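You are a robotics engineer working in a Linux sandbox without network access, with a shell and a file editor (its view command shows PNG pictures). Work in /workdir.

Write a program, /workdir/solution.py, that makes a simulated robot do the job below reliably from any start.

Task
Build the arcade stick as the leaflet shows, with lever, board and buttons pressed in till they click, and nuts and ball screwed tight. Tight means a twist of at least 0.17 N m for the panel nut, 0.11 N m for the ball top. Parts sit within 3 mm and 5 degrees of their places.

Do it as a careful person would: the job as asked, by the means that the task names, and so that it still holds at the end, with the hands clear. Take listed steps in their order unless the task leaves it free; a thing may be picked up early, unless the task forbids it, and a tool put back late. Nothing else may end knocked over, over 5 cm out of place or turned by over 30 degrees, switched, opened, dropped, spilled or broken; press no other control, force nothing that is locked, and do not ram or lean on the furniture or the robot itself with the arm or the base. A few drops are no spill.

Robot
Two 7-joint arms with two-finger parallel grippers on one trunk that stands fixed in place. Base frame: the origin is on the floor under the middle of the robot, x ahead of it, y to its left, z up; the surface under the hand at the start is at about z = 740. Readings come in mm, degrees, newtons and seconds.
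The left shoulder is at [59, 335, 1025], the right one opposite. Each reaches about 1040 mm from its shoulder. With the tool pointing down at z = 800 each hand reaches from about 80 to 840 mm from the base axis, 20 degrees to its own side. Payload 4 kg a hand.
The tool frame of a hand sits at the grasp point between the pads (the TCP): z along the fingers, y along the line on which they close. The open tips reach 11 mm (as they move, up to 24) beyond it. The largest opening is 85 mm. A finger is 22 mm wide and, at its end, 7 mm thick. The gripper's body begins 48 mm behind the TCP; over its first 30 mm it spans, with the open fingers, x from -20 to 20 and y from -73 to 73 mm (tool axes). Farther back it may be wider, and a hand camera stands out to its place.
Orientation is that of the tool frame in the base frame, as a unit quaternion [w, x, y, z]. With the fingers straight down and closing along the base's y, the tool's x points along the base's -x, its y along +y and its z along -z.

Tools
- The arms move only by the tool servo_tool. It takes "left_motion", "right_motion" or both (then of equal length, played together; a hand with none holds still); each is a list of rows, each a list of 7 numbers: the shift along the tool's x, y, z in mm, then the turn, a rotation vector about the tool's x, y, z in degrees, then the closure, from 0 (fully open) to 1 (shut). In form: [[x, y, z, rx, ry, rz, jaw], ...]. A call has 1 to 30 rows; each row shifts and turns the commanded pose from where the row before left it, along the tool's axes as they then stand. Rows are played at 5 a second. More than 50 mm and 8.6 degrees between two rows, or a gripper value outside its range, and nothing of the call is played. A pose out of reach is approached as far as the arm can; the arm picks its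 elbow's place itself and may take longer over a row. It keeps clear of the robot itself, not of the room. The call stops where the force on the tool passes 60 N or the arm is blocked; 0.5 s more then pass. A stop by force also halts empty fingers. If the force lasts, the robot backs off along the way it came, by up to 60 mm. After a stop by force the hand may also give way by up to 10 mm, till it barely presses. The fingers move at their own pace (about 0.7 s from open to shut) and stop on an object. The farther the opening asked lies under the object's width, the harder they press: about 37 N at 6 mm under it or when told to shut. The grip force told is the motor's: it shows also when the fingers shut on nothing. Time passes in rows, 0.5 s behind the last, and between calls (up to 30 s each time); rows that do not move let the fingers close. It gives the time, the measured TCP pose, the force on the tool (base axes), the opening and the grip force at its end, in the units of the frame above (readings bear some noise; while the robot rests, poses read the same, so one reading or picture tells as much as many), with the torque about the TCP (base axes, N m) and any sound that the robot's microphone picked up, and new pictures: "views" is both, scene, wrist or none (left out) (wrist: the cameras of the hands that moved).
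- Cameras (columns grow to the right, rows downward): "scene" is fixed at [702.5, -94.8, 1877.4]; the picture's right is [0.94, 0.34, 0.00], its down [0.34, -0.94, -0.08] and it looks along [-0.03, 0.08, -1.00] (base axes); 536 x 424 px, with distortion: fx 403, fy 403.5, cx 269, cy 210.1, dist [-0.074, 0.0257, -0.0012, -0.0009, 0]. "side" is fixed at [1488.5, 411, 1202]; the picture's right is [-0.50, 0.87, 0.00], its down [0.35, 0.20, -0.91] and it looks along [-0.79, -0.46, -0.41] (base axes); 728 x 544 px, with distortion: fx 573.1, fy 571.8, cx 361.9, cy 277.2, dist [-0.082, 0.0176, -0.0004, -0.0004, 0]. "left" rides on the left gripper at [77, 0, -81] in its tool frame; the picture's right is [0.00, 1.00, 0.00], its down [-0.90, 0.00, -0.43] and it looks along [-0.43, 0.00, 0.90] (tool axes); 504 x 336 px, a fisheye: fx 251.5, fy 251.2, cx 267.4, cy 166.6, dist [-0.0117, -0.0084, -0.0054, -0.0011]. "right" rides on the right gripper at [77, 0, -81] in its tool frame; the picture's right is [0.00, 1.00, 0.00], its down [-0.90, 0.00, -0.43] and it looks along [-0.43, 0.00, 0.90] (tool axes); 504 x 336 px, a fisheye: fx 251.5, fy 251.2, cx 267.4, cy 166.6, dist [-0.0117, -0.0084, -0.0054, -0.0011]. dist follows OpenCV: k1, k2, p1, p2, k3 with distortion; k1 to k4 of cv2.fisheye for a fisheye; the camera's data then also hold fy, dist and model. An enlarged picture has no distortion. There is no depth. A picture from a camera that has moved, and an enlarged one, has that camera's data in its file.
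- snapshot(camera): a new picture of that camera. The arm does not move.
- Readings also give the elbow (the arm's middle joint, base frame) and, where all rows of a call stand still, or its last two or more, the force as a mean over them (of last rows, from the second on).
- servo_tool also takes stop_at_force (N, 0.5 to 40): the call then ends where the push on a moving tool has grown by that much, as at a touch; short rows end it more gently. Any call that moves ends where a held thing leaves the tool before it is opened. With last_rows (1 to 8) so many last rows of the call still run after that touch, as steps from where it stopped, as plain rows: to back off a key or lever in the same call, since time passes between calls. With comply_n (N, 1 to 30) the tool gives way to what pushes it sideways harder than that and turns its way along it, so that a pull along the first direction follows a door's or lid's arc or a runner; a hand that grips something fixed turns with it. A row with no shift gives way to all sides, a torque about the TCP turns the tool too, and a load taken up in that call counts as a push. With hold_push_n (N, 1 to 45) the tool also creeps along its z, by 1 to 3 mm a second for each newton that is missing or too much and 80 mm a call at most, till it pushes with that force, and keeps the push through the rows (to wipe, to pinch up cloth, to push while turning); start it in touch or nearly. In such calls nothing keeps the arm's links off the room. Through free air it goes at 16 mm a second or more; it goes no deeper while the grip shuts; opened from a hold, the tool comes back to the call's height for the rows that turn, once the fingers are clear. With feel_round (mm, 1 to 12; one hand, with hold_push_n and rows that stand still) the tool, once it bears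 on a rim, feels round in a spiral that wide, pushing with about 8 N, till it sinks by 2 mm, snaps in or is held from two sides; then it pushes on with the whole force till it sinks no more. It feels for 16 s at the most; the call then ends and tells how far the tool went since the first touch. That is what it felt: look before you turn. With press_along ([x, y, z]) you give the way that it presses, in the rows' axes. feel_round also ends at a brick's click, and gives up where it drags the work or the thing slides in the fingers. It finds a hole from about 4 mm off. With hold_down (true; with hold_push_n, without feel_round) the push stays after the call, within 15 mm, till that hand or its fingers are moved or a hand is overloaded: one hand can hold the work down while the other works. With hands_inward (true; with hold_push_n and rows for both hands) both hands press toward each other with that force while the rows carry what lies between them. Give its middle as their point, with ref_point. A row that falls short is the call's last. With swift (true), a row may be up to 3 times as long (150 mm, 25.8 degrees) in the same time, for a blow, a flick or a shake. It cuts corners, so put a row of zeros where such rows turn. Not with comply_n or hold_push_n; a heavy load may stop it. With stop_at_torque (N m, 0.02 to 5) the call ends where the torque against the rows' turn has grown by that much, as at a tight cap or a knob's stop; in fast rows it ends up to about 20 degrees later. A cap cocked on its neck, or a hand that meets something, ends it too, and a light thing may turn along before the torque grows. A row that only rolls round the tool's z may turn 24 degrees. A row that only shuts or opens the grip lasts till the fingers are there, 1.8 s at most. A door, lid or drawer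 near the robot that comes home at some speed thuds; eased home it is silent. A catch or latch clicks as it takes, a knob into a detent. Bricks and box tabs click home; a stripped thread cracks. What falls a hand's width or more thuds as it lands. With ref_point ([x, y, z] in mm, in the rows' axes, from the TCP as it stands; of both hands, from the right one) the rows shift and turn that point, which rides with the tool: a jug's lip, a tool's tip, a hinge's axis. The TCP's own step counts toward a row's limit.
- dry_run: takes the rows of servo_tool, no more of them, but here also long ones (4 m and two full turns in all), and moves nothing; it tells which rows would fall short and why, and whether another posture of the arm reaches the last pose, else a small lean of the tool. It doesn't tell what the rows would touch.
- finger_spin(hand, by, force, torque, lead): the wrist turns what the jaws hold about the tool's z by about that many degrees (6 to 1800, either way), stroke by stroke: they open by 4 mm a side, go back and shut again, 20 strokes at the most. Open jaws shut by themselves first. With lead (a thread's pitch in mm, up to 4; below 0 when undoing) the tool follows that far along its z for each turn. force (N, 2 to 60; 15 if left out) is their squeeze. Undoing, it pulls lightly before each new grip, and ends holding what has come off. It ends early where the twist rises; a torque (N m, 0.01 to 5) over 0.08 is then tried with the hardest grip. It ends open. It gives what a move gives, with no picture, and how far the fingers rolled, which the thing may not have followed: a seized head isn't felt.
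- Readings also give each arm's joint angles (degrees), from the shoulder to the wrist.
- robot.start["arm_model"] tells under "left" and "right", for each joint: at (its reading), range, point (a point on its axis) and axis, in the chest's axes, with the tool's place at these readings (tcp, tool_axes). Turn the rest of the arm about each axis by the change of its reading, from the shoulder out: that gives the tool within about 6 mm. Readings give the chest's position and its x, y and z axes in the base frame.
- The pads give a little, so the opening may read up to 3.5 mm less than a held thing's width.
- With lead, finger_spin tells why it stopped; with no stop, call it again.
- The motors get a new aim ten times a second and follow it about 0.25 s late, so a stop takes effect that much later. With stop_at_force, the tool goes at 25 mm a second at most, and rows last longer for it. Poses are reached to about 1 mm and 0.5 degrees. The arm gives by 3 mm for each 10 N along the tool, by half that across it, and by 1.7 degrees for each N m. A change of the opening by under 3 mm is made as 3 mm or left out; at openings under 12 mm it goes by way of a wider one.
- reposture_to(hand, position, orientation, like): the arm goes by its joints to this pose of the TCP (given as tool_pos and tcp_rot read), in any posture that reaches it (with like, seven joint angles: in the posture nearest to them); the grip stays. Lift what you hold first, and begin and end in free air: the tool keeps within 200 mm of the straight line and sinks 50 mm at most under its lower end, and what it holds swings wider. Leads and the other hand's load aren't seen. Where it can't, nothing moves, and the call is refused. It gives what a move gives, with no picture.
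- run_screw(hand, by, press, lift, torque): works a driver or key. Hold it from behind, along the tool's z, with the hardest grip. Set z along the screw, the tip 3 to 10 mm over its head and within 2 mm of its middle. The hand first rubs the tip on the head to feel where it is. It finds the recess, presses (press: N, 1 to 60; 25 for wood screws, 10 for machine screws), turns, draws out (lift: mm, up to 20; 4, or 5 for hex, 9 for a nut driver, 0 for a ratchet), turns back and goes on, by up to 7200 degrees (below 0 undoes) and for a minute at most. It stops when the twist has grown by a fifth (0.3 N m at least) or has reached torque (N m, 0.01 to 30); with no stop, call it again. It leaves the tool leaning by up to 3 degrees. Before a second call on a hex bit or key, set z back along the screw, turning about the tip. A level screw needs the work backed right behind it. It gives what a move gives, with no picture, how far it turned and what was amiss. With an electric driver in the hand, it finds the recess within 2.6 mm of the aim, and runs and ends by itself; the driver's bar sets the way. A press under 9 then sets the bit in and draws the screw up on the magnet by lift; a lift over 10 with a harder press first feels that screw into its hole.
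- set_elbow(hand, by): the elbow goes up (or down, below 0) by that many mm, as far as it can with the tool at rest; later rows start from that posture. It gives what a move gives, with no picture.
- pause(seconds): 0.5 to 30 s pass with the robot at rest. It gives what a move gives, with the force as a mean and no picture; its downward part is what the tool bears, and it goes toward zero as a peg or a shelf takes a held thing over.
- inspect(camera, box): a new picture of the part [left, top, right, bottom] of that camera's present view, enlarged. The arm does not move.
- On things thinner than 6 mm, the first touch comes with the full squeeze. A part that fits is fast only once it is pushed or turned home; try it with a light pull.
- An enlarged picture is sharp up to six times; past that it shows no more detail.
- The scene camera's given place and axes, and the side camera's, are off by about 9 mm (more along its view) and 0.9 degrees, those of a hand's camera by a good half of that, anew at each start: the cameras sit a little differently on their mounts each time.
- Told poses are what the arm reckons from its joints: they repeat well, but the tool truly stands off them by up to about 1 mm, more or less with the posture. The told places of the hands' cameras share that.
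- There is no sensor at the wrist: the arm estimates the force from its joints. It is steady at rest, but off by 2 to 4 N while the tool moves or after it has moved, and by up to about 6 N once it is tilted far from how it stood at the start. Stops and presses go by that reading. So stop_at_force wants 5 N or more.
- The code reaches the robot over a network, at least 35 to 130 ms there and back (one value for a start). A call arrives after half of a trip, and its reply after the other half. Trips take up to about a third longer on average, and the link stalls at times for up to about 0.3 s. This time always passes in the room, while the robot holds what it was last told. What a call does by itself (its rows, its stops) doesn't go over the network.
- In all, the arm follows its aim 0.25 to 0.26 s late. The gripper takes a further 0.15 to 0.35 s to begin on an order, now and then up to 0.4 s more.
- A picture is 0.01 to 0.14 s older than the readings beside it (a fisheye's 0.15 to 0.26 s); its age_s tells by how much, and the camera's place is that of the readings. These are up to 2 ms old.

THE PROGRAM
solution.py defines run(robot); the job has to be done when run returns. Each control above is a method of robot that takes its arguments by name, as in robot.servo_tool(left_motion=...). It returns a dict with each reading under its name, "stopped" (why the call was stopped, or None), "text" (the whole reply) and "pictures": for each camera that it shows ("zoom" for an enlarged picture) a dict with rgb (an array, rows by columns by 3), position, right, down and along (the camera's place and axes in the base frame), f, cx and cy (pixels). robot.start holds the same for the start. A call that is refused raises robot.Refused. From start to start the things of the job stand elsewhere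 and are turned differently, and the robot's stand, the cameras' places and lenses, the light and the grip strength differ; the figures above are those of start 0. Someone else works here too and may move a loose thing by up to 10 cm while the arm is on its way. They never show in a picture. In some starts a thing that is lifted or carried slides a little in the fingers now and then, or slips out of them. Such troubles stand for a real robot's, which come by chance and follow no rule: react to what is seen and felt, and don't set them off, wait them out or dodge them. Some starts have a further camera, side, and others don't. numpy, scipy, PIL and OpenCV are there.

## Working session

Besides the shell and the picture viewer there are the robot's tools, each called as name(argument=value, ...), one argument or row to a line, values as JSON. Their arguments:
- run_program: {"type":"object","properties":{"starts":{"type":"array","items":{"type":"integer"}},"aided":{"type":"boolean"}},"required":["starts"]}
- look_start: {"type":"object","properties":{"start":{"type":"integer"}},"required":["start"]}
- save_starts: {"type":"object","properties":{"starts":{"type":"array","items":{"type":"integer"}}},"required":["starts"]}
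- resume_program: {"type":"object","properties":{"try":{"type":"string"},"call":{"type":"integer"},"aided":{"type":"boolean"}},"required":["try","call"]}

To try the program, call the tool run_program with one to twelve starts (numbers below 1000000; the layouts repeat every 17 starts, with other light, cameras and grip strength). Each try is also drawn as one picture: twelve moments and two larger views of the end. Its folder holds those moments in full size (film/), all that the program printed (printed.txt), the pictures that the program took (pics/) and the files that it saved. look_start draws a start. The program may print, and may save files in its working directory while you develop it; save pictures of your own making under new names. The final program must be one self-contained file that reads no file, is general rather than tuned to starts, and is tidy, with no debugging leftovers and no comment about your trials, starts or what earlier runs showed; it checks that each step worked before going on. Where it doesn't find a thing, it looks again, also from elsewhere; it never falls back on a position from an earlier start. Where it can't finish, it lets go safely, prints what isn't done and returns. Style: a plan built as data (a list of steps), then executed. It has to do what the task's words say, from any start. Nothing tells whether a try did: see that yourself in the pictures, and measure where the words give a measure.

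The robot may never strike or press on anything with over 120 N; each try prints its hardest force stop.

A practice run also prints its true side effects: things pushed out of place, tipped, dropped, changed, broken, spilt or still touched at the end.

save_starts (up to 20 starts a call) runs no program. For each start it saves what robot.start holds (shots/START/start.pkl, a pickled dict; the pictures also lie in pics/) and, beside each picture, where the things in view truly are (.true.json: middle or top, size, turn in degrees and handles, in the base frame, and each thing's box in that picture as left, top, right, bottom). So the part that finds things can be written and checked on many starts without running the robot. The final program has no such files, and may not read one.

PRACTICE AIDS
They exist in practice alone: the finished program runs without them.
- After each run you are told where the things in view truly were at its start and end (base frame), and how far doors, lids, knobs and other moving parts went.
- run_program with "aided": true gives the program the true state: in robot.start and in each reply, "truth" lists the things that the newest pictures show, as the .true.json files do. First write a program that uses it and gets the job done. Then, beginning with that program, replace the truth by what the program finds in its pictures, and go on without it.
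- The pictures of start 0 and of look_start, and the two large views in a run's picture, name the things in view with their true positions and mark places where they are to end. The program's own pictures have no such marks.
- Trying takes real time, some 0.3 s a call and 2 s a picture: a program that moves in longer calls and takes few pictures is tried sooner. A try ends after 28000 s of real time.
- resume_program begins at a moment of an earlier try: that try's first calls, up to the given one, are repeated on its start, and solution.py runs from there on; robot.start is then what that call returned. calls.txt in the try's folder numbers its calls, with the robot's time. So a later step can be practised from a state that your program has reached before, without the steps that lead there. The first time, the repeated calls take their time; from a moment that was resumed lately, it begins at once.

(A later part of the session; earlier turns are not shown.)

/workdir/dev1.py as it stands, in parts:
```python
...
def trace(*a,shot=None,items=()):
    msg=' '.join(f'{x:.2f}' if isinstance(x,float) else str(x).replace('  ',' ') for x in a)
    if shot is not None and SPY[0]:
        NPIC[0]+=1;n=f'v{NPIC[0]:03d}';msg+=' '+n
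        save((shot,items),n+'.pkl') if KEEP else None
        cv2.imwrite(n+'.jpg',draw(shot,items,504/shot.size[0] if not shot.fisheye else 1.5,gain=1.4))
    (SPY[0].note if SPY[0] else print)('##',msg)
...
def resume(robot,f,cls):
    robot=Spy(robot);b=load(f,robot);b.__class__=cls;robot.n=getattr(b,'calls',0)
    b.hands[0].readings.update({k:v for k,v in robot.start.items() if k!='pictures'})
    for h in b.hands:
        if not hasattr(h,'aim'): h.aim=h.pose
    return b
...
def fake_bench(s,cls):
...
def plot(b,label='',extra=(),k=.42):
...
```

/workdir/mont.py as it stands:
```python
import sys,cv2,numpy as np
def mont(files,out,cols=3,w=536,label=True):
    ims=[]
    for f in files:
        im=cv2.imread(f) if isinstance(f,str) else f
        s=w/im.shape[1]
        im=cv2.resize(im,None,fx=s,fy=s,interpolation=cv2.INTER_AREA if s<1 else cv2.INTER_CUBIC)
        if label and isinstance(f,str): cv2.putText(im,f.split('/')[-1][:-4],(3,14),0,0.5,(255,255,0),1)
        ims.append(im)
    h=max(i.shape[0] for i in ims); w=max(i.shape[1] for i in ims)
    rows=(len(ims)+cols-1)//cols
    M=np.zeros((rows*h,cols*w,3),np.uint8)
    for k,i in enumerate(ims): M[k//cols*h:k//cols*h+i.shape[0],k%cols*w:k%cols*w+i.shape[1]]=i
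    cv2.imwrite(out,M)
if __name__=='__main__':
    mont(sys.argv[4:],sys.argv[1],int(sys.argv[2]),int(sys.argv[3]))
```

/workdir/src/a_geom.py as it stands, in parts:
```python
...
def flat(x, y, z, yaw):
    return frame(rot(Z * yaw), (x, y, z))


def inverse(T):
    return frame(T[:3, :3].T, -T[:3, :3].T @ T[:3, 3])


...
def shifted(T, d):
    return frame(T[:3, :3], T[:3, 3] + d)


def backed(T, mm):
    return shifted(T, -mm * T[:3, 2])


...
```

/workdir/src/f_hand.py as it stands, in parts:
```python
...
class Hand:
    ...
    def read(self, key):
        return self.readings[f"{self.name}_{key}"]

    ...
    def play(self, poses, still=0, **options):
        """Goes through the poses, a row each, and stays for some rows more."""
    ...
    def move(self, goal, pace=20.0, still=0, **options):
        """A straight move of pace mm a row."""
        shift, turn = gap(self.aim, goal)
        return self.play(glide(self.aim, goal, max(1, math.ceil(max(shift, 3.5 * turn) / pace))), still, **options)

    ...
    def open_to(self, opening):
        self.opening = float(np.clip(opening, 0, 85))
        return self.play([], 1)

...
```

```bash
cd /workdir && cat src/i_carry.py dev1.py devlib.py lg; cat tmp/t1.py; tail -60 solution.py
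```

```text
# ---------------------------------------------------------------- taking things and putting them down

PLAY = 14.0
LEANS = (0, 12, 24, 33, 42, 50, 57, 63, 68, -15, -28)


def holds(thing, grip, leans):
    """Ways to take hold of a thing, as it lies, with a grip; that is their note."""
    if grip.closing is not None:
        across = thing.pose[:3, :3] @ grip.closing
        step = 90 if thing.kind.period == 90 and thing.rest == "upright" else 180
        yaws = bearing(across) + 90 + np.arange(0, 360, step) if abs(across[2]) < 0.2 else []
    else:
        yaws = bearing(thing.pose[:3, 2]) + np.array([0, 180]) if thing.rest == "lying" else range(0, 360, 15)
    ways, spheres = [], hand_spheres(grip.width + PLAY)
    for yaw, lean in itertools.product(yaws, leans):
        T = backed(tool_pose(apply(thing.pose, grip.point), yaw, lean), tip(grip.width) - grip.bite)
        short = max(0, TABLE + 3.4 - apply(T, [(x, 0, tip(grip.width)) for x in (-11, 11)])[:, 2].min())
        T = shifted(T, short * (Z + 0.7 * T[:3, 2] * (1, 1, 0)))
        ways.append(Way([shifted(backed(T, HOVER - 20), Z * 20), backed(T, 30), T], abs(lean) / 12, grip))
    if not ways:
        return ways
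    room = clearance(thing.bodies(), placed(np.array([way.poses for way in ways]), spheres), spheres[:, 3]).min(1)
    return [way for way, free in zip(ways, room > 1) if free]


def landings(hold, poses, costs=None, rise=HOVER):
    """Ways to bring a thing that is held so down onto each of the poses; each note is that pose."""
    back = inverse(hold)
    return [Way([shifted(T @ back, Z * up) for up in (rise, rise / 3, 0)], 0 if costs is None else costs[i], T)
            for i, T in enumerate(poses)]


def cheapest(ways):
    return min((way for way in ways if way), key=lambda way: way.cost, default=None)


class Carrier(Bench):
    """Takes things, and moves them to where they can be taken better."""

    def best_way(self, hands, ways, opening, but=(), roll=0):
        return cheapest(next(hand.feasible(ways, self.bodies(*but), opening, roll), None) for hand in hands)

    def take(self, way, thing):
        """Looks at the thing, takes it the given way and lifts it. Tells whether the hand holds it."""
        hand, (point, _, width, _), planned = way.hand, way.note, thing.pose
        self.go(way)
        hand.open_to(85)
        if not self.locate(hand, thing):
            raise Trouble(f"the {thing.name} isn't where it was")
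        change = thing.pose @ inverse(planned)
        if gap(thing.pose, planned)[1] > 12:
            return False
        hover, near, grip = [change @ T for T in way.poses]
        hand.open_to(width + PLAY)
        hand.move(near)
        if hand.move(grip, 5, 1, stop_at_force=12)["stopped"]:
            hand.move(hover)
            raise Trouble(f"the fingers met something at the {thing.name}")
        hand.open_to(width - 8)
        hand.hold = inverse(hand.pose) @ thing.pose
        hand.hold = shifted(hand.hold, -Y * apply(hand.hold, point)[1])
        hand.load = thing
        hand.move(shifted(hand.aim, Z * HOVER), 12)
        trace("took", thing.name, hand.width, width)
        return True

    def put(self, way):
        """Sets the load down the given way and leaves it."""
        hand, thing = way.hand, way.hand.load
        self.go(way)
        width = hand.width
        hold = self.check_load(hand)
        goal = way.note @ inverse(hold)
        hand.move(shifted(goal, Z * 12))
        hand.move(shifted(goal, -Z), 3, 1, stop_at_force=7)
        hand.open_to(width + PLAY)
        thing.pose, hand.load = way.note, None
        hand.move(backed(hand.aim, 35), 10)
        hand.move(shifted(hand.aim, Z * 45))

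    def free_spots(self, thing, hands, count=14):
        """Spots of the table with room for the thing, handy for these hands: (spot, cost) pairs, the best first."""
        grid = np.array([(x, y, TABLE) for x in range(240, 800, 15) for y in range(-450, 450, 15)], float)
        grid = grid[[cv2.pointPolygonTest(self.table, p[:2].tolist(), False) > 0 for p in grid]]
        room = clearance(self.bodies(thing), (grid + Z * 10)[:, None], 45.0) + 45 - thing.kind.solid.radius
        far = np.array([np.linalg.norm((grid - hand.arm.shoulder)[:, :2], axis=1) for hand in hands])
        cost = np.where(room > 10, 120 / np.maximum(room, 1), np.inf) + (np.maximum(far - 620, 0) + np.maximum(380 - far, 0)).min(0) / 15
        cost[((far > 700) | (far < 300)).all(0)] = np.inf
        spots = []
        while len(spots) < count and np.isfinite(cost.min()):
            i = cost.argmin()
            spots.append((grid[i], cost[i]))
            cost = np.where(np.linalg.norm(grid - grid[i], axis=1) < 45, np.inf, cost)
        return spots

    def plan_move(self, thing, rest, spots, but=()):
        """The best pair of ways to take the thing and set it down resting so on one of the spots, or None."""
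        lie = resting(thing.kind, rest, (0, 0, 0), 360)[0]
        poses = [flat(*spot, yaw) @ lie for spot, _ in spots for yaw in range(0, 360, 30)]
        costs = np.repeat([cost for _, cost in spots], 12)
        grips = [(grip, 0) for grip in thing.kind.grips] + [(grip, 4) for grip in thing.kind.pinches if rest == thing.rest]
        pairs = []
        for grip, extra in grips:
            ways = []
            for way in holds(thing, grip, LEANS):
                after = lie @ inverse(thing.pose) @ way.poses[-1]
                lean = math.degrees(math.atan2(after[2, 0], -after[2, 2]))
                if abs(after[2, 1]) < 0.2 and -36 < lean < 70:
                    ways.append(Way(way.poses, way.cost + extra + abs(lean) / 12, grip))
            for hand in self.hands:
                for way in itertools.islice(hand.feasible(ways, self.bodies(thing, *but), grip.width + PLAY), 3):
                    hold = inverse(way.poses[-1]) @ thing.pose
                    down = self.best_way([hand], landings(hold, poses, costs), grip.width + PLAY, [thing])
                    if down:
                        pairs.append((way.cost + down.cost, way, down))
                        break
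        return min(pairs, key=lambda pair: pair[0])[1:] if pairs else None

    def stage(self, thing, hands):
        """Moves the thing one step towards standing upright within easy reach of one of these hands."""
        spots = self.free_spots(thing, hands)
        plan = self.plan_move(thing, "upright", spots) or self.plan_move(thing, thing.rest, spots)
        if not plan:
            raise Trouble(f"no arm can get at the {thing.name}")
        way, down = plan
        trace("stage", thing.name, way.hand.name, way.note[2], way.poses[-1][:3, 2], down.poses[-1][:3, 2], down.note[:3, 3])
        if self.take(way, thing):
            down = self.best_way([way.hand], landings(way.hand.hold, [down.note]), way.note[2] + PLAY) or down
            self.put(down)

    # things that are slid, not lifted

    def plan_slide(self, thing, goal, pinches):
        """The best way to pinch a thing at one of these tool poses in its own frame and slide it to the goal."""
        path = [between(thing.pose, goal, s) for s in (0, 0.33, 0.67, 1)]
        ways = []
        for P, cost in pinches:
            held = [T @ P for T in path]
            ways.append(Way([backed(held[0], HOVER), *held, backed(held[-1], HOVER)], cost, goal))
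        return self.best_way(self.hands, ways, 36, [thing])

    def slide(self, way, thing):
        hand, pinch = way.hand, inverse(thing.pose) @ way.poses[1]
        self.go(way)
        hand.open_to(36)
        if not self.locate(hand, thing):
            raise Trouble(f"the {thing.name} isn't where it was")
        hand.move(backed(thing.pose @ pinch, 45))
        if hand.move(thing.pose @ pinch, 5, 1, stop_at_force=10)["stopped"]:
            hand.move(backed(hand.aim, HOVER))
            raise Trouble(f"the fingers met something at the {thing.name}")
        hand.open_to(0)
        trace("pinched", thing.name, hand.width, hand.force)
        hand.move(shifted(way.note @ pinch, Z), 5, 1, stop_at_force=30)
        thing.pose = shifted(hand.pose @ inverse(pinch), -Z)
        thing.pose = flat(*thing.pose[:2, 3], TABLE, bearing(thing.pose[:3, 0])) @ thing.kind.rests["upright"]
        hand.open_to(36)
        hand.move(backed(hand.aim, HOVER), 10)
        self.locate(hand, thing)


def edge_pinch(point, across, down, lean, depth):
    """The tool pose that pinches an edge at a point, the tips depth past it, leaning in the wall's plane."""
    R = np.column_stack([np.cross(across, down), across, down]) @ rot(Y * lean)
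    return backed(frame(R, point), tip(4) - depth)


EASEL_PINCHES = [(edge_pinch((x, -1.5, 305), side * Y, -Z, lean, 24), abs(x) / 12 + abs(lean) / 20)
                 for x in (-70, -40, -10) for side in (1, -1) for lean in (-35, -18, 0, 18, 35)]
exec(open('/workdir/devlib.py').read().replace("from mont import mont",""))
class Spy:
    """logs each call"""
    def __init__(s,robot,echo=False):
        s.r=robot;s.start=robot.start;s.Refused=robot.Refused;s.f=open('log.txt','w');s.n=0;s.p=0;s.truth=robot.start.get('truth');s.cpu=time.process_time()
    def note(s,*a): print(*a,file=s.f,flush=True)
    def __getattr__(s,name):
        def f(**k):
            s.n+=1;cpu=time.process_time()-s.cpu
            h=k.get('hand') or ('left' if 'left_motion' in k else 'right' if 'right_motion' in k else None)
            a={q:(f'{len(v)}r{np.sum(v,0)[:6].round(1).tolist()}j{v[-1][6]:.2f}'.replace(' ','') if q.endswith('_motion') else np.round(v,1).tolist() if isinstance(v,(list,float)) else v) for q,v in k.items() if q not in('hand','orientation','like')}
            a=' '.join(f'{q.replace("_motion","")}={v}' for q,v in a.items())
            try: r=getattr(s.r,name)(**k)
            except s.Refused as e: s.note(s.n,name,h,a,'REFUSED',e);s.n-=1;raise
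            s.cpu=time.process_time();s.p+=len(r.get('pictures') or {})
            if r.get('truth'): s.truth=r['truth']
            o=f"{s.n} t{r.get('t')} {name} {a}"+(f' cpu{cpu:.1f}' if cpu>.5 else '')
            if h:
                extra=[l for l in r['text'].split('\n') if not l.startswith(('t:','left_','right_','chest','left joints','right joints','truth'))]
                o+=f" -> {h[0]} {r[h+'_tool_pos']} F{r[h+'_ft_force']} M{r[h+'_torque']} w{r[h+'_width']} g{r[h+'_grip_force']}".replace(', ',',')
                if 'like' in k: o+=f" q{np.round(r[h+'_joint angles']).astype(int).tolist()} dq{np.abs(np.array(r[h+'_joint angles'])-k['like']).max():.1f}".replace(', ',',')
                o+=f" {('STOP '+r['stopped']) if r['stopped'] else ''} {extra or ''}"
                ks=[q for q in r if q not in('stopped','text','t','pictures','truth') and not q.startswith(('left_','right_','chest','left j','right j'))]
                if ks: o+=f" keys{ {q:r[q] for q in ks} }"
            else: o+=f' pic{s.p}'
            s.note(o);return r
        return f
KINDS={'arcade stick case':CASE,'top panel':PANEL,'shaft sleeve':SLEEVE,'dust cover':COVER,'lever unit':LEVER,'encoder board':BOARD,'arcade button':BUTTON,'small button':SMALL}
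def truth_things(s):
    th={}
    for f in glob.glob(f'/workdir/shots/{s%17}/pics/*.true.json'):
        for t in json.load(open(f))['things']: th[t['name'],tuple(t['centre'])]=t
    out=[]
    for t in th.values():
        k=KINDS[t['name']];x,y,_=t['centre']
        if t['tilt']>45: T=flat(x,y,740,t['yaw']+LYING_YAW.get(t['name'],0))@k.rests['lying']
        else: T=flat(x,y,740,t['yaw'])@k.rests['upright']
        out.append(Thing(t['name'],k,None,T))
    e=pickle.load(open('/workdir/tmp/easels.pkl','rb'))[s%17]
    out.append(Thing('easel',LEAFLET,None,flat(e[0],e[1],740,e[2])@LEAFLET.rests['upright']))
    return out
LYING_YAW={'lever unit':180}
def start_no(): return int(re.findall(r'start(\d+)',os.getcwd())[-1])
import re,copyreg
class _P(pickle.Pickler):
    def persistent_id(s,o):
        if isinstance(o,Spy): return 'robot'
        if isinstance(o,(Kind,Solid)):
            for k,v in globals().items():
                if v is o: return k
                if isinstance(v,Kind) and v.solid is o: return k+'.solid'
        if isinstance(o,type) and globals().get(o.__name__) is o and o.__module__ not in sys.modules.keys()-{'__main__','builtins',globals().get('__name__')}: return o.__name__
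def save(o,f):
    with open(f,'wb') as h: _P(h).dump(o)
def load(f,robot=None):
    class U(pickle.Unpickler):
        def persistent_load(s,k): return robot if k=='robot' else eval(k,globals())
    return U(open(f,'rb')).load()
def report(b,s):
    tt=truth_things(s);o=''
    for t in b.things:
        c=[u for u in tt if u.kind is t.kind]
        if t.pose is None: o+=f' [{t.name} MISSING]'
        elif c:
            u=min(c,key=lambda u:np.linalg.norm(u.middle-t.middle));o+=f' {t.name[:3]}{np.linalg.norm(u.middle-t.middle):.0f}'
            if t.kind.period or t.rest=='lying': o+=f'/{wrap(gap(u.pose,t.pose)[1],t.kind.period if t.rest=="upright" else 360):.0f}'
    return o
SPY=[None];NPIC=[0]
_init=Spy.__init__
def _i(s,r,**k): _init(s,r,**k);SPY[0]=s
Spy.__init__=_i
def trace(*a,shot=None,items=()):
    msg=' '.join(f'{x:.2f}' if isinstance(x,float) else str(x).replace('  ',' ') for x in a)
    if shot is not None and SPY[0]:
        NPIC[0]+=1;n=f'v{NPIC[0]:03d}';msg+=' '+n
        save((shot,items),n+'.pkl') if KEEP else None
        cv2.imwrite(n+'.jpg',draw(shot,items,504/shot.size[0] if not shot.fisheye else 1.5,gain=1.4))
    (SPY[0].note if SPY[0] else print)('##',msg)
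KEEP=True
def _gs(s):
    d=dict(s.__dict__);d['rgb']=s.rgb.astype(np.uint8);d['fields']={};del d['smooth'],d['tone'];return d
def _ss(s,d):
    s.__dict__.update(d);s.rgb=np.float32(s.rgb);s.smooth=cv2.GaussianBlur(s.rgb,(0,0),.7);s.tone=cv2.transform(np.log(s.smooth+30),TONES)
Shot.__getstate__=_gs;Shot.__setstate__=_ss
def resume(robot,f,cls):
    robot=Spy(robot);b=load(f,robot);b.__class__=cls;robot.n=getattr(b,'calls',0)
    b.hands[0].readings.update({k:v for k,v in robot.start.items() if k!='pictures'})
    for h in b.hands:
        if not hasattr(h,'aim'): h.aim=h.pose
    return b
def check(b,name):
    b.calls=b.robot.n;save(b,name+'.pkl');trace('checkpoint',name,b.calls)
def named(b,n): return [t for t in b.things if t.name==n and t.seat is None][0]
def why(h,ways,bodies,opening):
    for w in ways:
        G=np.array(w.poses);sp=hand_spheres(opening);c=placed(G,sp);r=sp[:,3]
        low=(c[...,2]-r).min()-740;room=clearance(bodies,c,r).min()
        if h.arm.span(G).max()>760: continue
        i,Q=h.arm.postures(G[-1:])
        ar=h.arm_room(h.arm.chain(Q)[1],bodies) if len(Q) else None
        print(h.name,'z',G[-1][:3,2],'span',h.arm.span(G).round(),f'low {low:.1f}',(c[-1,:,2]-r).argmin(),f'room {room:.1f}',ar,h.arm.slack(Q) if len(Q) else '')
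def fake_bench(s,cls):
    class R: start=pickle.load(open(f'/workdir/shots/{s%17}/start.pkl','rb'))
    b=cls(R);tt=truth_things(s)
    for t in b.things:
        c=[u for u in tt if u.kind is t.kind]
        if c: t.pose=c[0].pose;tt.remove(c[0])
    rng=np.random.default_rng(s)
    for t in b.things:
        while t.pose is None:
            p=np.array([rng.uniform(250,600),rng.uniform(-200,300),740])
            if clearance(b.bodies(),(p+Z*10)[None,None],20.)[0]>=38: t.pose=flat(*p,0)@t.kind.rests['upright']
    b.table=cv2.convexHull(np.float32(np.vstack([apply(T,s.cloud) for s,T in b.bodies(b.leaflet)])[:,:2]))
    return b
def plot(b,label='',extra=(),k=.42):
    im=np.full((int(1000*k),int(1130*k),3),255,np.uint8)
    def px(P): P=np.atleast_2d(P);return np.c_[(P[:,0]-20)*k,(480-P[:,1])*k].round().astype(np.int32)
    for h in b.hands: cv2.circle(im,tuple(px(h.arm.shoulder)[0].tolist()),int(700*k),(200,200,200),1);cv2.circle(im,tuple(px(h.arm.shoulder)[0].tolist()),4,(0,0,0),-1)
    col={'red':(0,0,255),'yellow':(0,200,220),'green':(0,150,0),'blue':(255,0,0),'white':(200,0,200),'black':(0,0,0),'brass':(0,120,200),'grey':(90,90,90)}
    for t in b.things:
        for s,T in t.bodies():
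            P=np.vstack([s.lines(2.)[0],s.drawn(2.)[0],s.cloud])
            for p in px(apply(T,P)): cv2.circle(im,tuple(p.tolist()),0,col[t.colour],-1)
        if t.kind is CASE: cv2.circle(im,tuple(px(apply(t.pose,(*LEVER_AT,0)))[0].tolist()),6,(200,0,200),1)
    for P,c in extra:
        for p in px(P): cv2.circle(im,tuple(p.tolist()),1,c,-1)
    cv2.putText(im,str(label),(3,16),0,.55,(0,0,0),1);return im
import glob,json,pickle,os,sys,time
for f in sorted(glob.glob('/workdir/src/[a-x]_*.py')): exec(compile(open(f).read(),f,'exec'))
from mont import mont
np.set_printoptions(suppress=True,precision=2,linewidth=200)
def loadpic(f):
    f=f[:-4] if f.endswith('.png') else f
    d=json.load(open(f+'.json'));d['rgb']=cv2.imread(f+'.png')[...,::-1];return d
def draw(shot,items,k=2,crop=None,gain=1):
    im=np.clip(255*(shot.rgb/255)**(1/gain),0,255).astype(np.uint8)[...,::-1]
    x0=y0=0
    if crop is not None:
        P,half=crop;c=shot.project(np.array(P,float));h=half*shot.scale(np.array(P,float));x0,y0=c-h;k=k/(2*h)
        im=cv2.warpAffine(im,np.array([[k,0,-x0*k],[0,k,-y0*k]]),(int(2*h*k+.5),)*2,flags=cv2.INTER_CUBIC)
    else: im=cv2.warpAffine(im,np.array([[k,0,0],[0,k,0]],float),(int(im.shape[1]*k),int(im.shape[0]*k)),flags=cv2.INTER_CUBIC)
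    for solid,T in items:
        _,uv,_,_=outline(shot,solid,T)
        for p in (uv-(x0,y0))*k:
            if abs(p).max()<5000: cv2.circle(im,tuple((p*16).round().astype(int).tolist()),12,(255,0,255),-1,cv2.LINE_AA,4)
    return im
def sharp(shot,solid,T,step=.5):
    _,uv,n,_=outline(shot,solid,T,step)
    ok=shot.shows(uv);uv,n=uv[ok],n[ok]
    a=shot.colours(uv+n*.8,shot.smooth);b=shot.colours(uv-n*.8,shot.smooth)
    g=np.linalg.norm(a-b,axis=1)/(1+.011*(a+b).mean(1))
    return (g/(g+5)).mean()
def fitdims(make,p,views,free,steps=(.8,.4,.2,.1),fixed=(),step=.5,shared=False):
    p=np.array(p,float)
    for h in steps:
        for rep in range(2):
            S=make(p)
            if shared:
                T=refine([s for s,_ in views],S,views[0][1],free)[0];views=[(s,T) for s,_ in views]
            else: views=[(s,refine([s],S,T,free)[0]) for s,T in views]
            for i in range(len(p)):
                if i in fixed: continue
                c=[]
                for k in (0,-2,-1,1,2):
                    q=p.copy();q[i]+=k*h;S=make(q);c.append((sum(sharp(s,S,T,step) for s,T in views),-abs(k),q[i]))
                p[i]=max(c)[2]
    print('dims',p,[T[:3,3] for _,T in views]);return p,views
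#!/bin/bash
# lg RUN FROMPATTERN : compact log
d=$(ls -d /workdir/runs/$1* | tail -1); sed -n "/${2:-.}/,\$p" $d/log.txt | sed -E "s/ keys\{.*//; s/servo_tool /S /; s/reposture_to position=/R /; s/ M\[[^]]*\]//; s/ dq[0-9.]+//; s/stop_at_force/saf/; s/(left|right)=//; s/\.0([],])/\1/g" | grep -v -E "^[0-9]+ tNone|1r\[0,0,0,0,0,0\]j0.00" | cut -c1-${3:-200}
exec(open('dev1.py').read())
from mont import mont
S=[load(f'runs/016_start3/v00{i}.pkl')[0] for i in(4,5,6,7)]
def make(p):
    lx,ly,d,th,a,b,fl,top,W,H,wall,rim=p
    ribs=[box(*size,fl,top,np.add((lx,ly),np.multiply(at,(i,j)))) for i in(-1,1) for j in(-1,1) for size,at in((((b-a)/2,th/2),((a+b)/2,d+th/2)),((th/2,(b-a)/2),(d+th/2,(a+b)/2)))]
    return Solid([],ribs+[box(W,wall/2,0,rim,(0,s*(H-wall/2))) for s in(-1,1)]+[box(wall/2,H,0,rim,(s*(W-wall/2),0)) for s in(-1,1)]+[box(W,H,0,fl)])
T=flat(628.1,-25.9,740,101.7)
p=[-82,-24,26.4,3,14,26,9,15,130,85,3,52]
M=make(p);T=refine(S,M,T,[1,1,.01,0,0,.5],spans=(2,2));print(T[:3,3])
ims=[]
for s in S[1::2]:
    im=np.clip(255*(s.rgb/255)**.6,0,255).astype(np.uint8)[...,::-1];im=cv2.resize(im,None,fx=2.4,fy=2.4,interpolation=cv2.INTER_CUBIC)
    for q in (outline(s,M,T,1.)[1]+.5)*2.4-.5: cv2.circle(im,tuple((q*16).round().astype(int).tolist()),10,(255,0,255),-1,cv2.LINE_AA,4)
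    ims.append(im)
mont(ims,'tmp/a.png',2,800)
exec(open('/workdir/dev1.py').read())
FULL=Solid(CASE.solid.cylinders,np.vstack([CASE.solid.boxes,CASE_MARKS.boxes]))
def measure(b,h,P=None):
    sh=h.look(P,60);T=search(sh,FULL,[b.case.pose],8)[0][1];T=refine([sh],FULL,T,[4,4,0,0,0,2])
    trace('case',T[:3,3],bearing(T[:3,0]),agreement(sh,FULL,T),shot=sh,items=[(FULL,T)]);return sh,T
def run(robot):
    b=resume(robot,'/workdir/runs/013_start3/c2.pkl',Carrier);h=b.hands[1];t=named(b,'lever');g=t.kind.grips[0]
    b.stage(t,[h])
    w=b.best_way([h],holds(t,g,[0]),g.width+PLAY,[t]);b.take(w,t)
    seat=flat(*LEVER_AT,10,0)
    w=b.best_way([h],landings(h.hold,[b.case.pose@seat@flat(0,0,0,a) for a in(0,90,180,270)]),g.width+PLAY)
    seat=inverse(b.case.pose)@w.note
    b.go(w);A=h.aim;h.move(A@frame(p=(-55,0,0)))
    s1,T=measure(b,h);b.case.pose=T;s2,T=measure(b,h,apply(T,(*LEVER_AT,12)))
    h.move(A);by=-170*np.sign(h.joints[6]);h.roll(by,b.bodies());h.move(h.aim@frame(p=(-55,0,0)))
    s3,T=measure(b,h);s4,T=measure(b,h,apply(T,(*LEVER_AT,12)))
    h.move(h.aim@frame(p=(55,0,0)));h.roll(-by,b.bodies())
    T=refine([s1,s2,s3,s4],FULL,T,[4,4,2,0,0,2]);trace(T[:3,3],bearing(T[:3,0]));b.case.pose=T
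    b.check_load(h);goal=T@seat@inverse(h.hold);trace('goal',goal[:3,3]);check(b,'c3')
    h.move(shifted(goal,Z*10),still=1)
    r=h.move(shifted(goal,-Z),2,1,stop_at_force=8);print(r['text'])
    for F in(15,30,45):
        r=h.play([],8,hold_push_n=F);print(r['text'][-300:])
    h.open_to(66);h.move(backed(h.aim,70));t.pose=T@seat;h.load=None;t.seat=seat
    sh=h.look(t.middle,60);trace('done',shot=sh,items=[(LEVER.solid,t.pose)]);check(b,'c4')
```

```bash
cd /workdir && ls runs/016_start3 runs/016_start3/* | head -60; cut -c1-600 runs/016_start3/printed.txt | tail -70; grep -il "click\|sound" runs/*/printed.txt runs/*/log.txt runs/*/calls.txt; tail -15 runs/016_start3/calls.txt | cut -c1-250
```

```text
runs/016_start3/c3.pkl
runs/016_start3/c4.pkl
runs/016_start3/calls.txt
runs/016_start3/film.png
runs/016_start3/log.txt
runs/016_start3/printed.txt
runs/016_start3/solution.py
runs/016_start3/v001.jpg
runs/016_start3/v001.pkl
runs/016_start3/v002.jpg
runs/016_start3/v002.pkl
runs/016_start3/v003.jpg
runs/016_start3/v003.pkl
runs/016_start3/v004.jpg
runs/016_start3/v004.pkl
runs/016_start3/v005.jpg
runs/016_start3/v005.pkl
runs/016_start3/v006.jpg
runs/016_start3/v006.pkl
runs/016_start3/v007.jpg
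runs/016_start3/v007.pkl
runs/016_start3/v008.jpg
runs/016_start3/v008.pkl
runs/016_start3/v009.jpg
runs/016_start3/v009.pkl

runs/016_start3:
c3.pkl
c4.pkl
calls.txt
film
film.png
log.txt
pics
printed.txt
solution.py
v001.jpg
v001.pkl
v002.jpg
v002.pkl
v003.jpg
v003.pkl
v004.jpg
v004.pkl
v005.jpg
v005.pkl
v006.jpg
v006.pkl
v007.jpg
v007.pkl
v008.jpg
v008.pkl
v009.jpg
v009.pkl

runs/016_start3/film:
00_300s.png
01_316s.png
02_316s.png
03_336s.png
t: 388.5
left_tool_pos: [270.0, 629.6, 1109.9]
left_tcp_rot: [0.001, 0.888, 0.46, 0.0]
left_ft_force: [1.2, -0.8, -0.4]
left_torque: [-0.04, -0.01, 0.17]
left_width: 66.3
left_grip_force: 0.0
left_joint angles: [-54.3, 7.2, 1.1, 87.0, -0.2, 85.9, 0.6]
left_elbow: [85.9, 376.0, 1442.0]
right_tool_pos: [663.3, -103.1, 797.9]
right_tcp_rot: [0.0, 0.633, 0.774, -0.003]
right_ft_force: [0.8, -1.3, 0.9]
right_torque: [0.28, 0.22, 0.2]
right_width: 52.0
right_grip_force: 31.1
right_joint angles: [20.7, 59.1, 0.4, 56.0, -0.2, 65.1, 81.0]
right_elbow: [400.0, -207.1, 1241.0]
right joints allow a turn about the tool's z of: [280.0, -110.0]
chest position: [0.0, 0.0, 1024.7]
chest axes: [[1.0, 0.0, 0.0], [0.0, 1.0, 0.0], [0.0, 0.0, 1.0]]
stopped in row 6 (right hand): the force on the tool changed by as much as was asked; the commanded pose now lies on the row's line, as far along as the tool got
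right_grip_force: 30.9
right_joint angles: [20.6, 59.3, 0.2, 55.5, -0.1, 65.4, 81.1]
right_elbow: [400.9, -207.9, 1238.9]
right joints allow a turn about the tool's z of: [280.0, -110.0]
chest position: [-0.3, 0.1, 1024.7]
chest axes: [[1.0, 0.0, 0.0003], [0.0, 1.0, -0.0001], [-0.0003, 0.0001, 1.0]]
: 52.4
right_grip_force: 32.4
right_joint angles: [20.5, 60.2, 0.2, 54.4, -0.2, 65.9, 81.0]
right_elbow: [404.0, -207.0, 1233.9]
right joints allow a turn about the tool's z of: [280.0, -110.0]
chest position: [-0.5, 0.0, 1024.8]
chest axes: [[1.0, 0.0, 0.0006], [0.0, 1.0, 0.0], [-0.0006, 0.0, 1.0]]
right_grip_force: 35.4
right_joint angles: [20.6, 58.7, 0.2, 59.0, 0.2, 59.8, 80.8]
right_elbow: [398.0, -208.1, 1243.1]
right joints allow a turn about the tool's z of: [280.0, -110.0]
chest position: [-1.4, -0.0, 1024.9]
chest axes: [[1.0, 0.0, 0.0013], [0.0, 1.0, -0.0001], [-0.0013, 0.0001, 1.0]]
198 371.9 s servo_tool
199 371.9 s inspect
200 374.1 s servo_tool
201 384.1 s reposture_to
202 385.1 s servo_tool
203 385.1 s inspect
204 386.9 s servo_tool
205 388.5 s servo_tool
206 390.7 s servo_tool
207 392.8 s servo_tool
208 394.9 s servo_tool
209 396.1 s servo_tool
210 397.6 s servo_tool
211 398.3 s servo_tool
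212 398.4 s inspect
```

```bash
cd /workdir && sed -i 's/^from mont import mont/FULL=None/' tmp/t1.py && python tmp/t1.py && ls -la tmp/a.png
```

```text
[627.42 -26.32 740.  ]Traceback (most recent call last):
  File "/workdir/tmp/t1.py", line 16, in <module>
    mont(ims,'tmp/a.png',2,800)
    ^^^^
NameError: name 'mont' is not defined
```

```bash
cd /workdir && sed -i '1a from mont import mont' tmp/t1.py && python tmp/t1.py && ./lg 016 "^204" 260; grep -n "^209\|^208" runs/016_start3/log.txt | cut -c1-900
```

```text
[627.42 -26.32 740.  ]
204 t386.9 S 5r[-2.5,-7.4,62,0,0,0.7]j0.48 -> r [663,-103,800.7] F[-0.5,0.3,-1.9] w52.0 g30.4  
205 t388.5 S 7r[0,0,11,0,0,0]j0.48 saf=8 -> r [663.3,-103.1,797.9] F[0.8,-1.3,0.9] w52.0 g31.1 STOP stopped in row 6 (right hand): the force on the tool changed by as much as was asked; the commanded pose now lies on the row's line, as far along as the tool go
206 t390.7 S 8r[0,0,0,0,0,0]j0.48 hold_push_n=15 -> r [664.3,-102.9,797.8] F[0.4,-0.4,12.9] w52.0 g30.9  
207 t392.8 S 8r[0,0,0,0,0,0]j0.48 hold_push_n=30 -> r [666.4,-102.3,794] F[-3,-2.3,27.6] w52.4 g32.4  
208 t394.9 S 8r[0,0,0,0,0,0]j0.48 hold_push_n=45 -> r [669.1,-102.4,788.7] F[-11.3,-6,44.4] w53.7 g35.4  
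209 t396.1 S 1r[0,0,0,0,0,0]j0.22 -> r [672.1,-101,789.3] F[-7.8,-5,41.3] w65.6 g0.0  
210 t397.6 S 4r[-0,0,-70,0,0,0]j0.22 -> r [663.4,-102.8,825.4] F[0.7,-0.2,0.6] w65.6 g0.0  
211 t398.3 S 1r[0,0,0,0,0,0]j0.22 -> r [663.3,-102.8,825.1] F[0.8,-0.2,0.8] w65.6 g0.1  
## done v009
## checkpoint c4 212
68:208 t394.9 servo_tool right=8r[0.0,0.0,0.0,0.0,0.0,0.0]j0.48 hold_push_n=45 -> r [669.1,-102.4,788.7] F[-11.3,-6.0,44.4] M[-0.72,-0.56,-0.08] w53.7 g35.4  
69:209 t396.1 servo_tool right=1r[0.0,0.0,0.0,0.0,0.0,0.0]j0.22 -> r [672.1,-101.0,789.3] F[-7.8,-5.0,41.3] M[0.48,-0.75,0.0] w65.6 g0.0  
```

View /workdir/tmp/a.png

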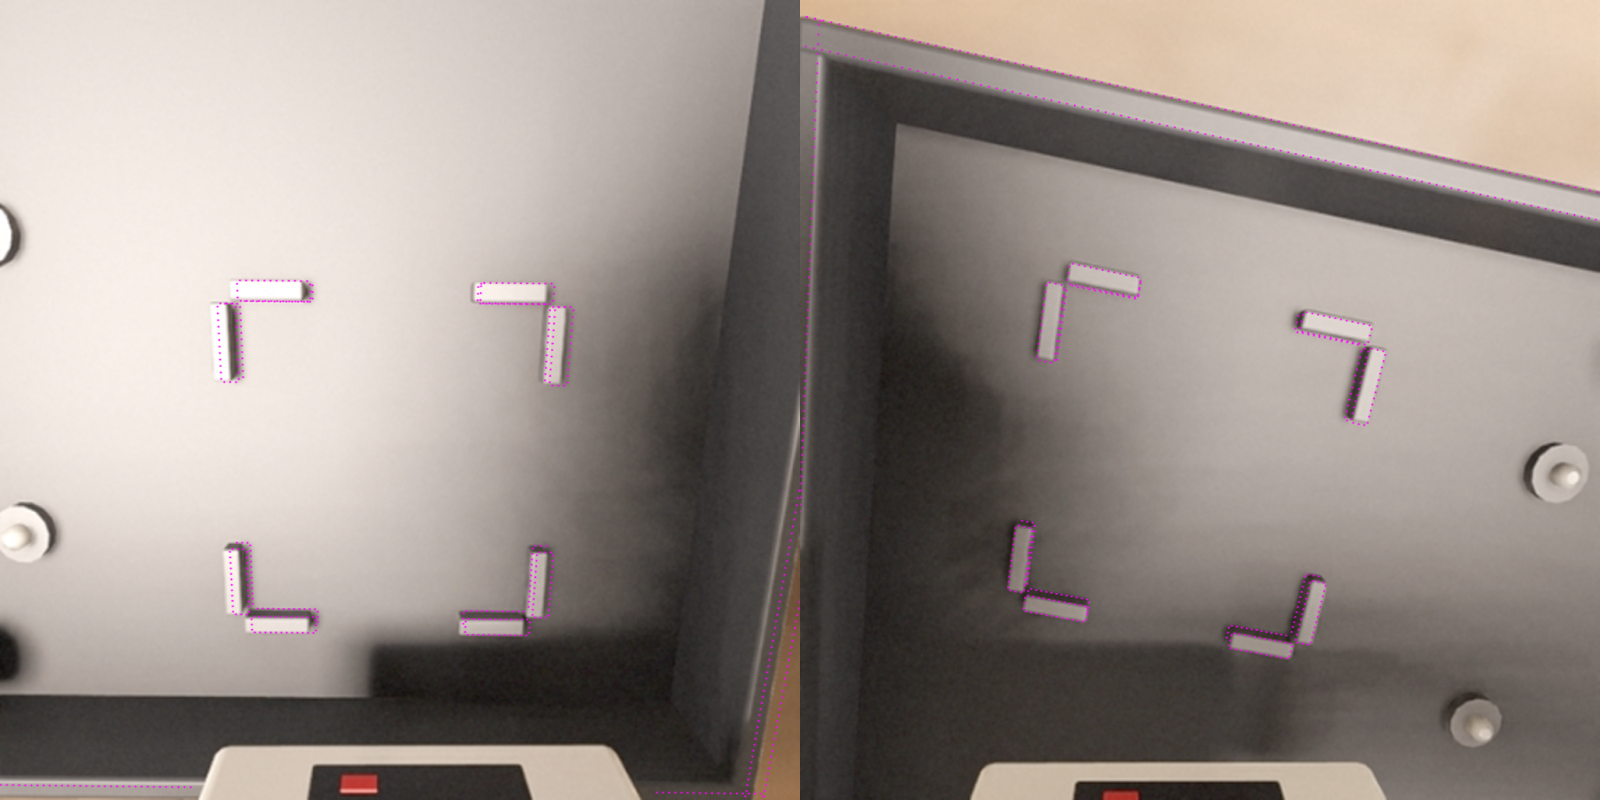

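```bash
cd /workdir && cat > solution.py <<'EOF'
exec(open('/workdir/dev1.py').read())
def show(r): print([l for l in r['text'].split('\n') if not l.startswith(('left','chest','right_j','right_e','right j','right_tcp'))],[k for k in r if not k.startswith(('left','right','chest'))])
def run(robot):
    b=resume(robot,'/workdir/runs/016_start3/c3.pkl',Carrier);h=b.hands[1];t=h.load
    T=flat(627.8,-26.0,740,101.7);b.case.pose=T
    seat=min((T@flat(*LEVER_AT,9,a) for a in (0,90,180,270)),key=lambda S:gap(S,h.aim@h.hold)[1])
    goal=shifted(seat@inverse(h.hold),(1.2,1.2,0));trace(goal[:3,3])
    h.move(shifted(goal,Z*12),still=1)
    show(h.move(shifted(goal,-Z),2,1,stop_at_force=7))
    show(h.play([],10,hold_push_n=20,feel_round=4))
    show(h.play([],10,hold_push_n=35))
    show(h.play([],10,hold_push_n=45))
    show(h.play([],10,hold_push_n=1))
    h.open_to(66);h.move(backed(h.aim,70))
EOF
```

```text
(no output)
```

resume_program(
  try="016_start3",
  call=203,
)

```text
start 3: the program ran to its end; ended at 404 s after 8 calls; force stops 0; side effects: none; picture: runs/017_start3/film.png
truly, at the start (base frame, mm): arcade stick case middle [628.0, -26.0, 773.0], turned 101.0 degrees; top panel middle [964.0, 34.0, 754.0], turned 160.0 degrees; shaft sleeve middle [326.0, -187.0, 760.0], turned -37.0 degrees; dust cover middle [434.0, -155.0, 746.0], turned 144.0 degrees; lever unit middle [901.0, -247.0, 766.0], turned -49.0 degrees; encoder board middle [1009.0, -222.0, 746.0], turned 85.0 degrees; arcade button middle [480.0, -11.0, 757.0], turned -158.0 degrees; arcade button middle [477.0, 100.0, 757.0], turned -65.0 degrees; arcade button middle [428.0, 236.0, 757.0], turned -10.0 degrees; arcade button middle [402.0, 161.0, 757.0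], turned 96.0 degrees; arcade button middle [339.0, 204.0, 757.0], turned 138.0 degrees; arcade button middle [466.0, -90.0, 757.0], turned -65.0 degrees; arcade button middle [318.0, -44.0, 757.0], turned 33.0 degrees; arcade button middle [375.0, 76.0, 757.0], turned -25.0 degrees; small button middle [820.0, -134.0, 753.0], turned -127.0 degrees; small button middle [313.0, -295.0, 753.0], turned 171.0 degrees
truly, at the end (base frame, mm): arcade stick case middle [628.0, -26.0, 773.0], turned 101.0 degrees; top panel middle [964.0, 34.0, 754.0], turned 160.0 degrees; shaft sleeve middle [326.0, -187.0, 760.0], turned -37.0 degrees; dust cover middle [434.0, -155.0, 746.0], turned 144.0 degrees; lever unit middle [668.0, -101.0, 792.0], turned 101.0 degrees; encoder board middle [1009.0, -222.0, 746.0], turned 85.0 degrees; arcade button middle [480.0, -11.0, 757.0], turned -158.0 degrees; arcade button middle [477.0, 100.0, 757.0], turned -65.0 degrees; arcade button middle [428.0, 236.0, 757.0], turned -10.0 degrees; arcade button middle [402.0, 161.0, 757.0], turned 96.0 degrees; arcade button middle [339.0, 204.0, 757.0], turned 138.0 degrees; arcade button middle [466.0, -90.0, 757.0], turned -65.0 degrees; arcade button middle [318.0, -44.0, 757.0], turned 33.0 degrees; arcade button middle [375.0, 76.0, 757.0], turned -25.0 degrees; small button middle [820.0, -134.0, 753.0], turned -127.0 degrees; small button middle [313.0, -295.0, 753.0], turned 171.0 degrees
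['t: 388.5', 'right_tool_pos: [669.9, -100.6, 797.7]', 'right_ft_force: [0.6, 1.0, 1.6]', 'right_torque: [-0.13, 0.11, 0.08]', 'right_width: 52.0', 'right_grip_force: 30.2', "stopped in row 7 (right hand): the force on the tool changed by as much as was asked; the commanded pose now lies on the row's line, as far along as the tool got"] ['stopped', 'text', 't', 'stopped in row 7 (right hand)', 'pictures']
['t: 393.8', 'right_tool_pos: [667.7, -102.1, 792.4]', 'right_ft_force: [0.3, -1.5, 1.6]', 'right_mean force: [0.97, -0.72, 8.1]', 'right_torque: [0.06, -0.01, 0.08]', 'right_width: 52.0', 'right_grip_force: 31.1', 'the right tool went since the first touch: [-2.1, -1.4, -5.4]', 'stopped in row 10 (right hand): it sank and bears again, or is held from two sides; the commanded pose is now the measured one'] ['stopped', 'text', 't', 'the right tool went since the first touch', 'stopped in row 10 (right hand)', 'pictures']
['t: 396.4', 'right_tool_pos: [667.6, -102.6, 790.6]', 'right_ft_force: [-12.9, -6.2, 33.3]', 'right_mean force: [-10.54, -5.33, 27.02]', 'right_torque: [-0.16, 0.34, 0.03]', 'right_width: 52.0', 'right_grip_force: 31.4', 'heard: snap'] ['stopped', 'text', 't', 'heard', 'pictures']
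['t: 398.9', 'right_tool_pos: [668.0, -102.2, 787.2]', 'right_ft_force: [-17.0, -7.3, 43.9]', 'right_mean force: [-16.22, -6.98, 42.12]', 'right_torque: [-0.21, 0.27, 0.23]', 'right_width: 52.0', 'right_grip_force: 31.1'] ['stopped', 'text', 't', 'pictures']
['t: 401.5', 'right_tool_pos: [667.9, -102.2, 787.2]', 'right_ft_force: [-1.2, -0.4, 2.8]', 'right_mean force: [-1.99, -1.0, 6.29]', 'right_torque: [-0.05, -0.29, 0.23]', 'right_width: 52.0', 'right_grip_force: 30.9'] ['stopped', 'text', 't', 'pictures']
```

```bash
cd /workdir
cat > tmp/t2.py <<'EOF'
exec(open('dev1.py').read())
from mont import mont
mont([plot(fake_bench(s,Carrier),s,k=.34) for s in range(17)],'tmp/a.png',5,384)
EOF
python tmp/t2.py && echo ok
```

```text
ok
```

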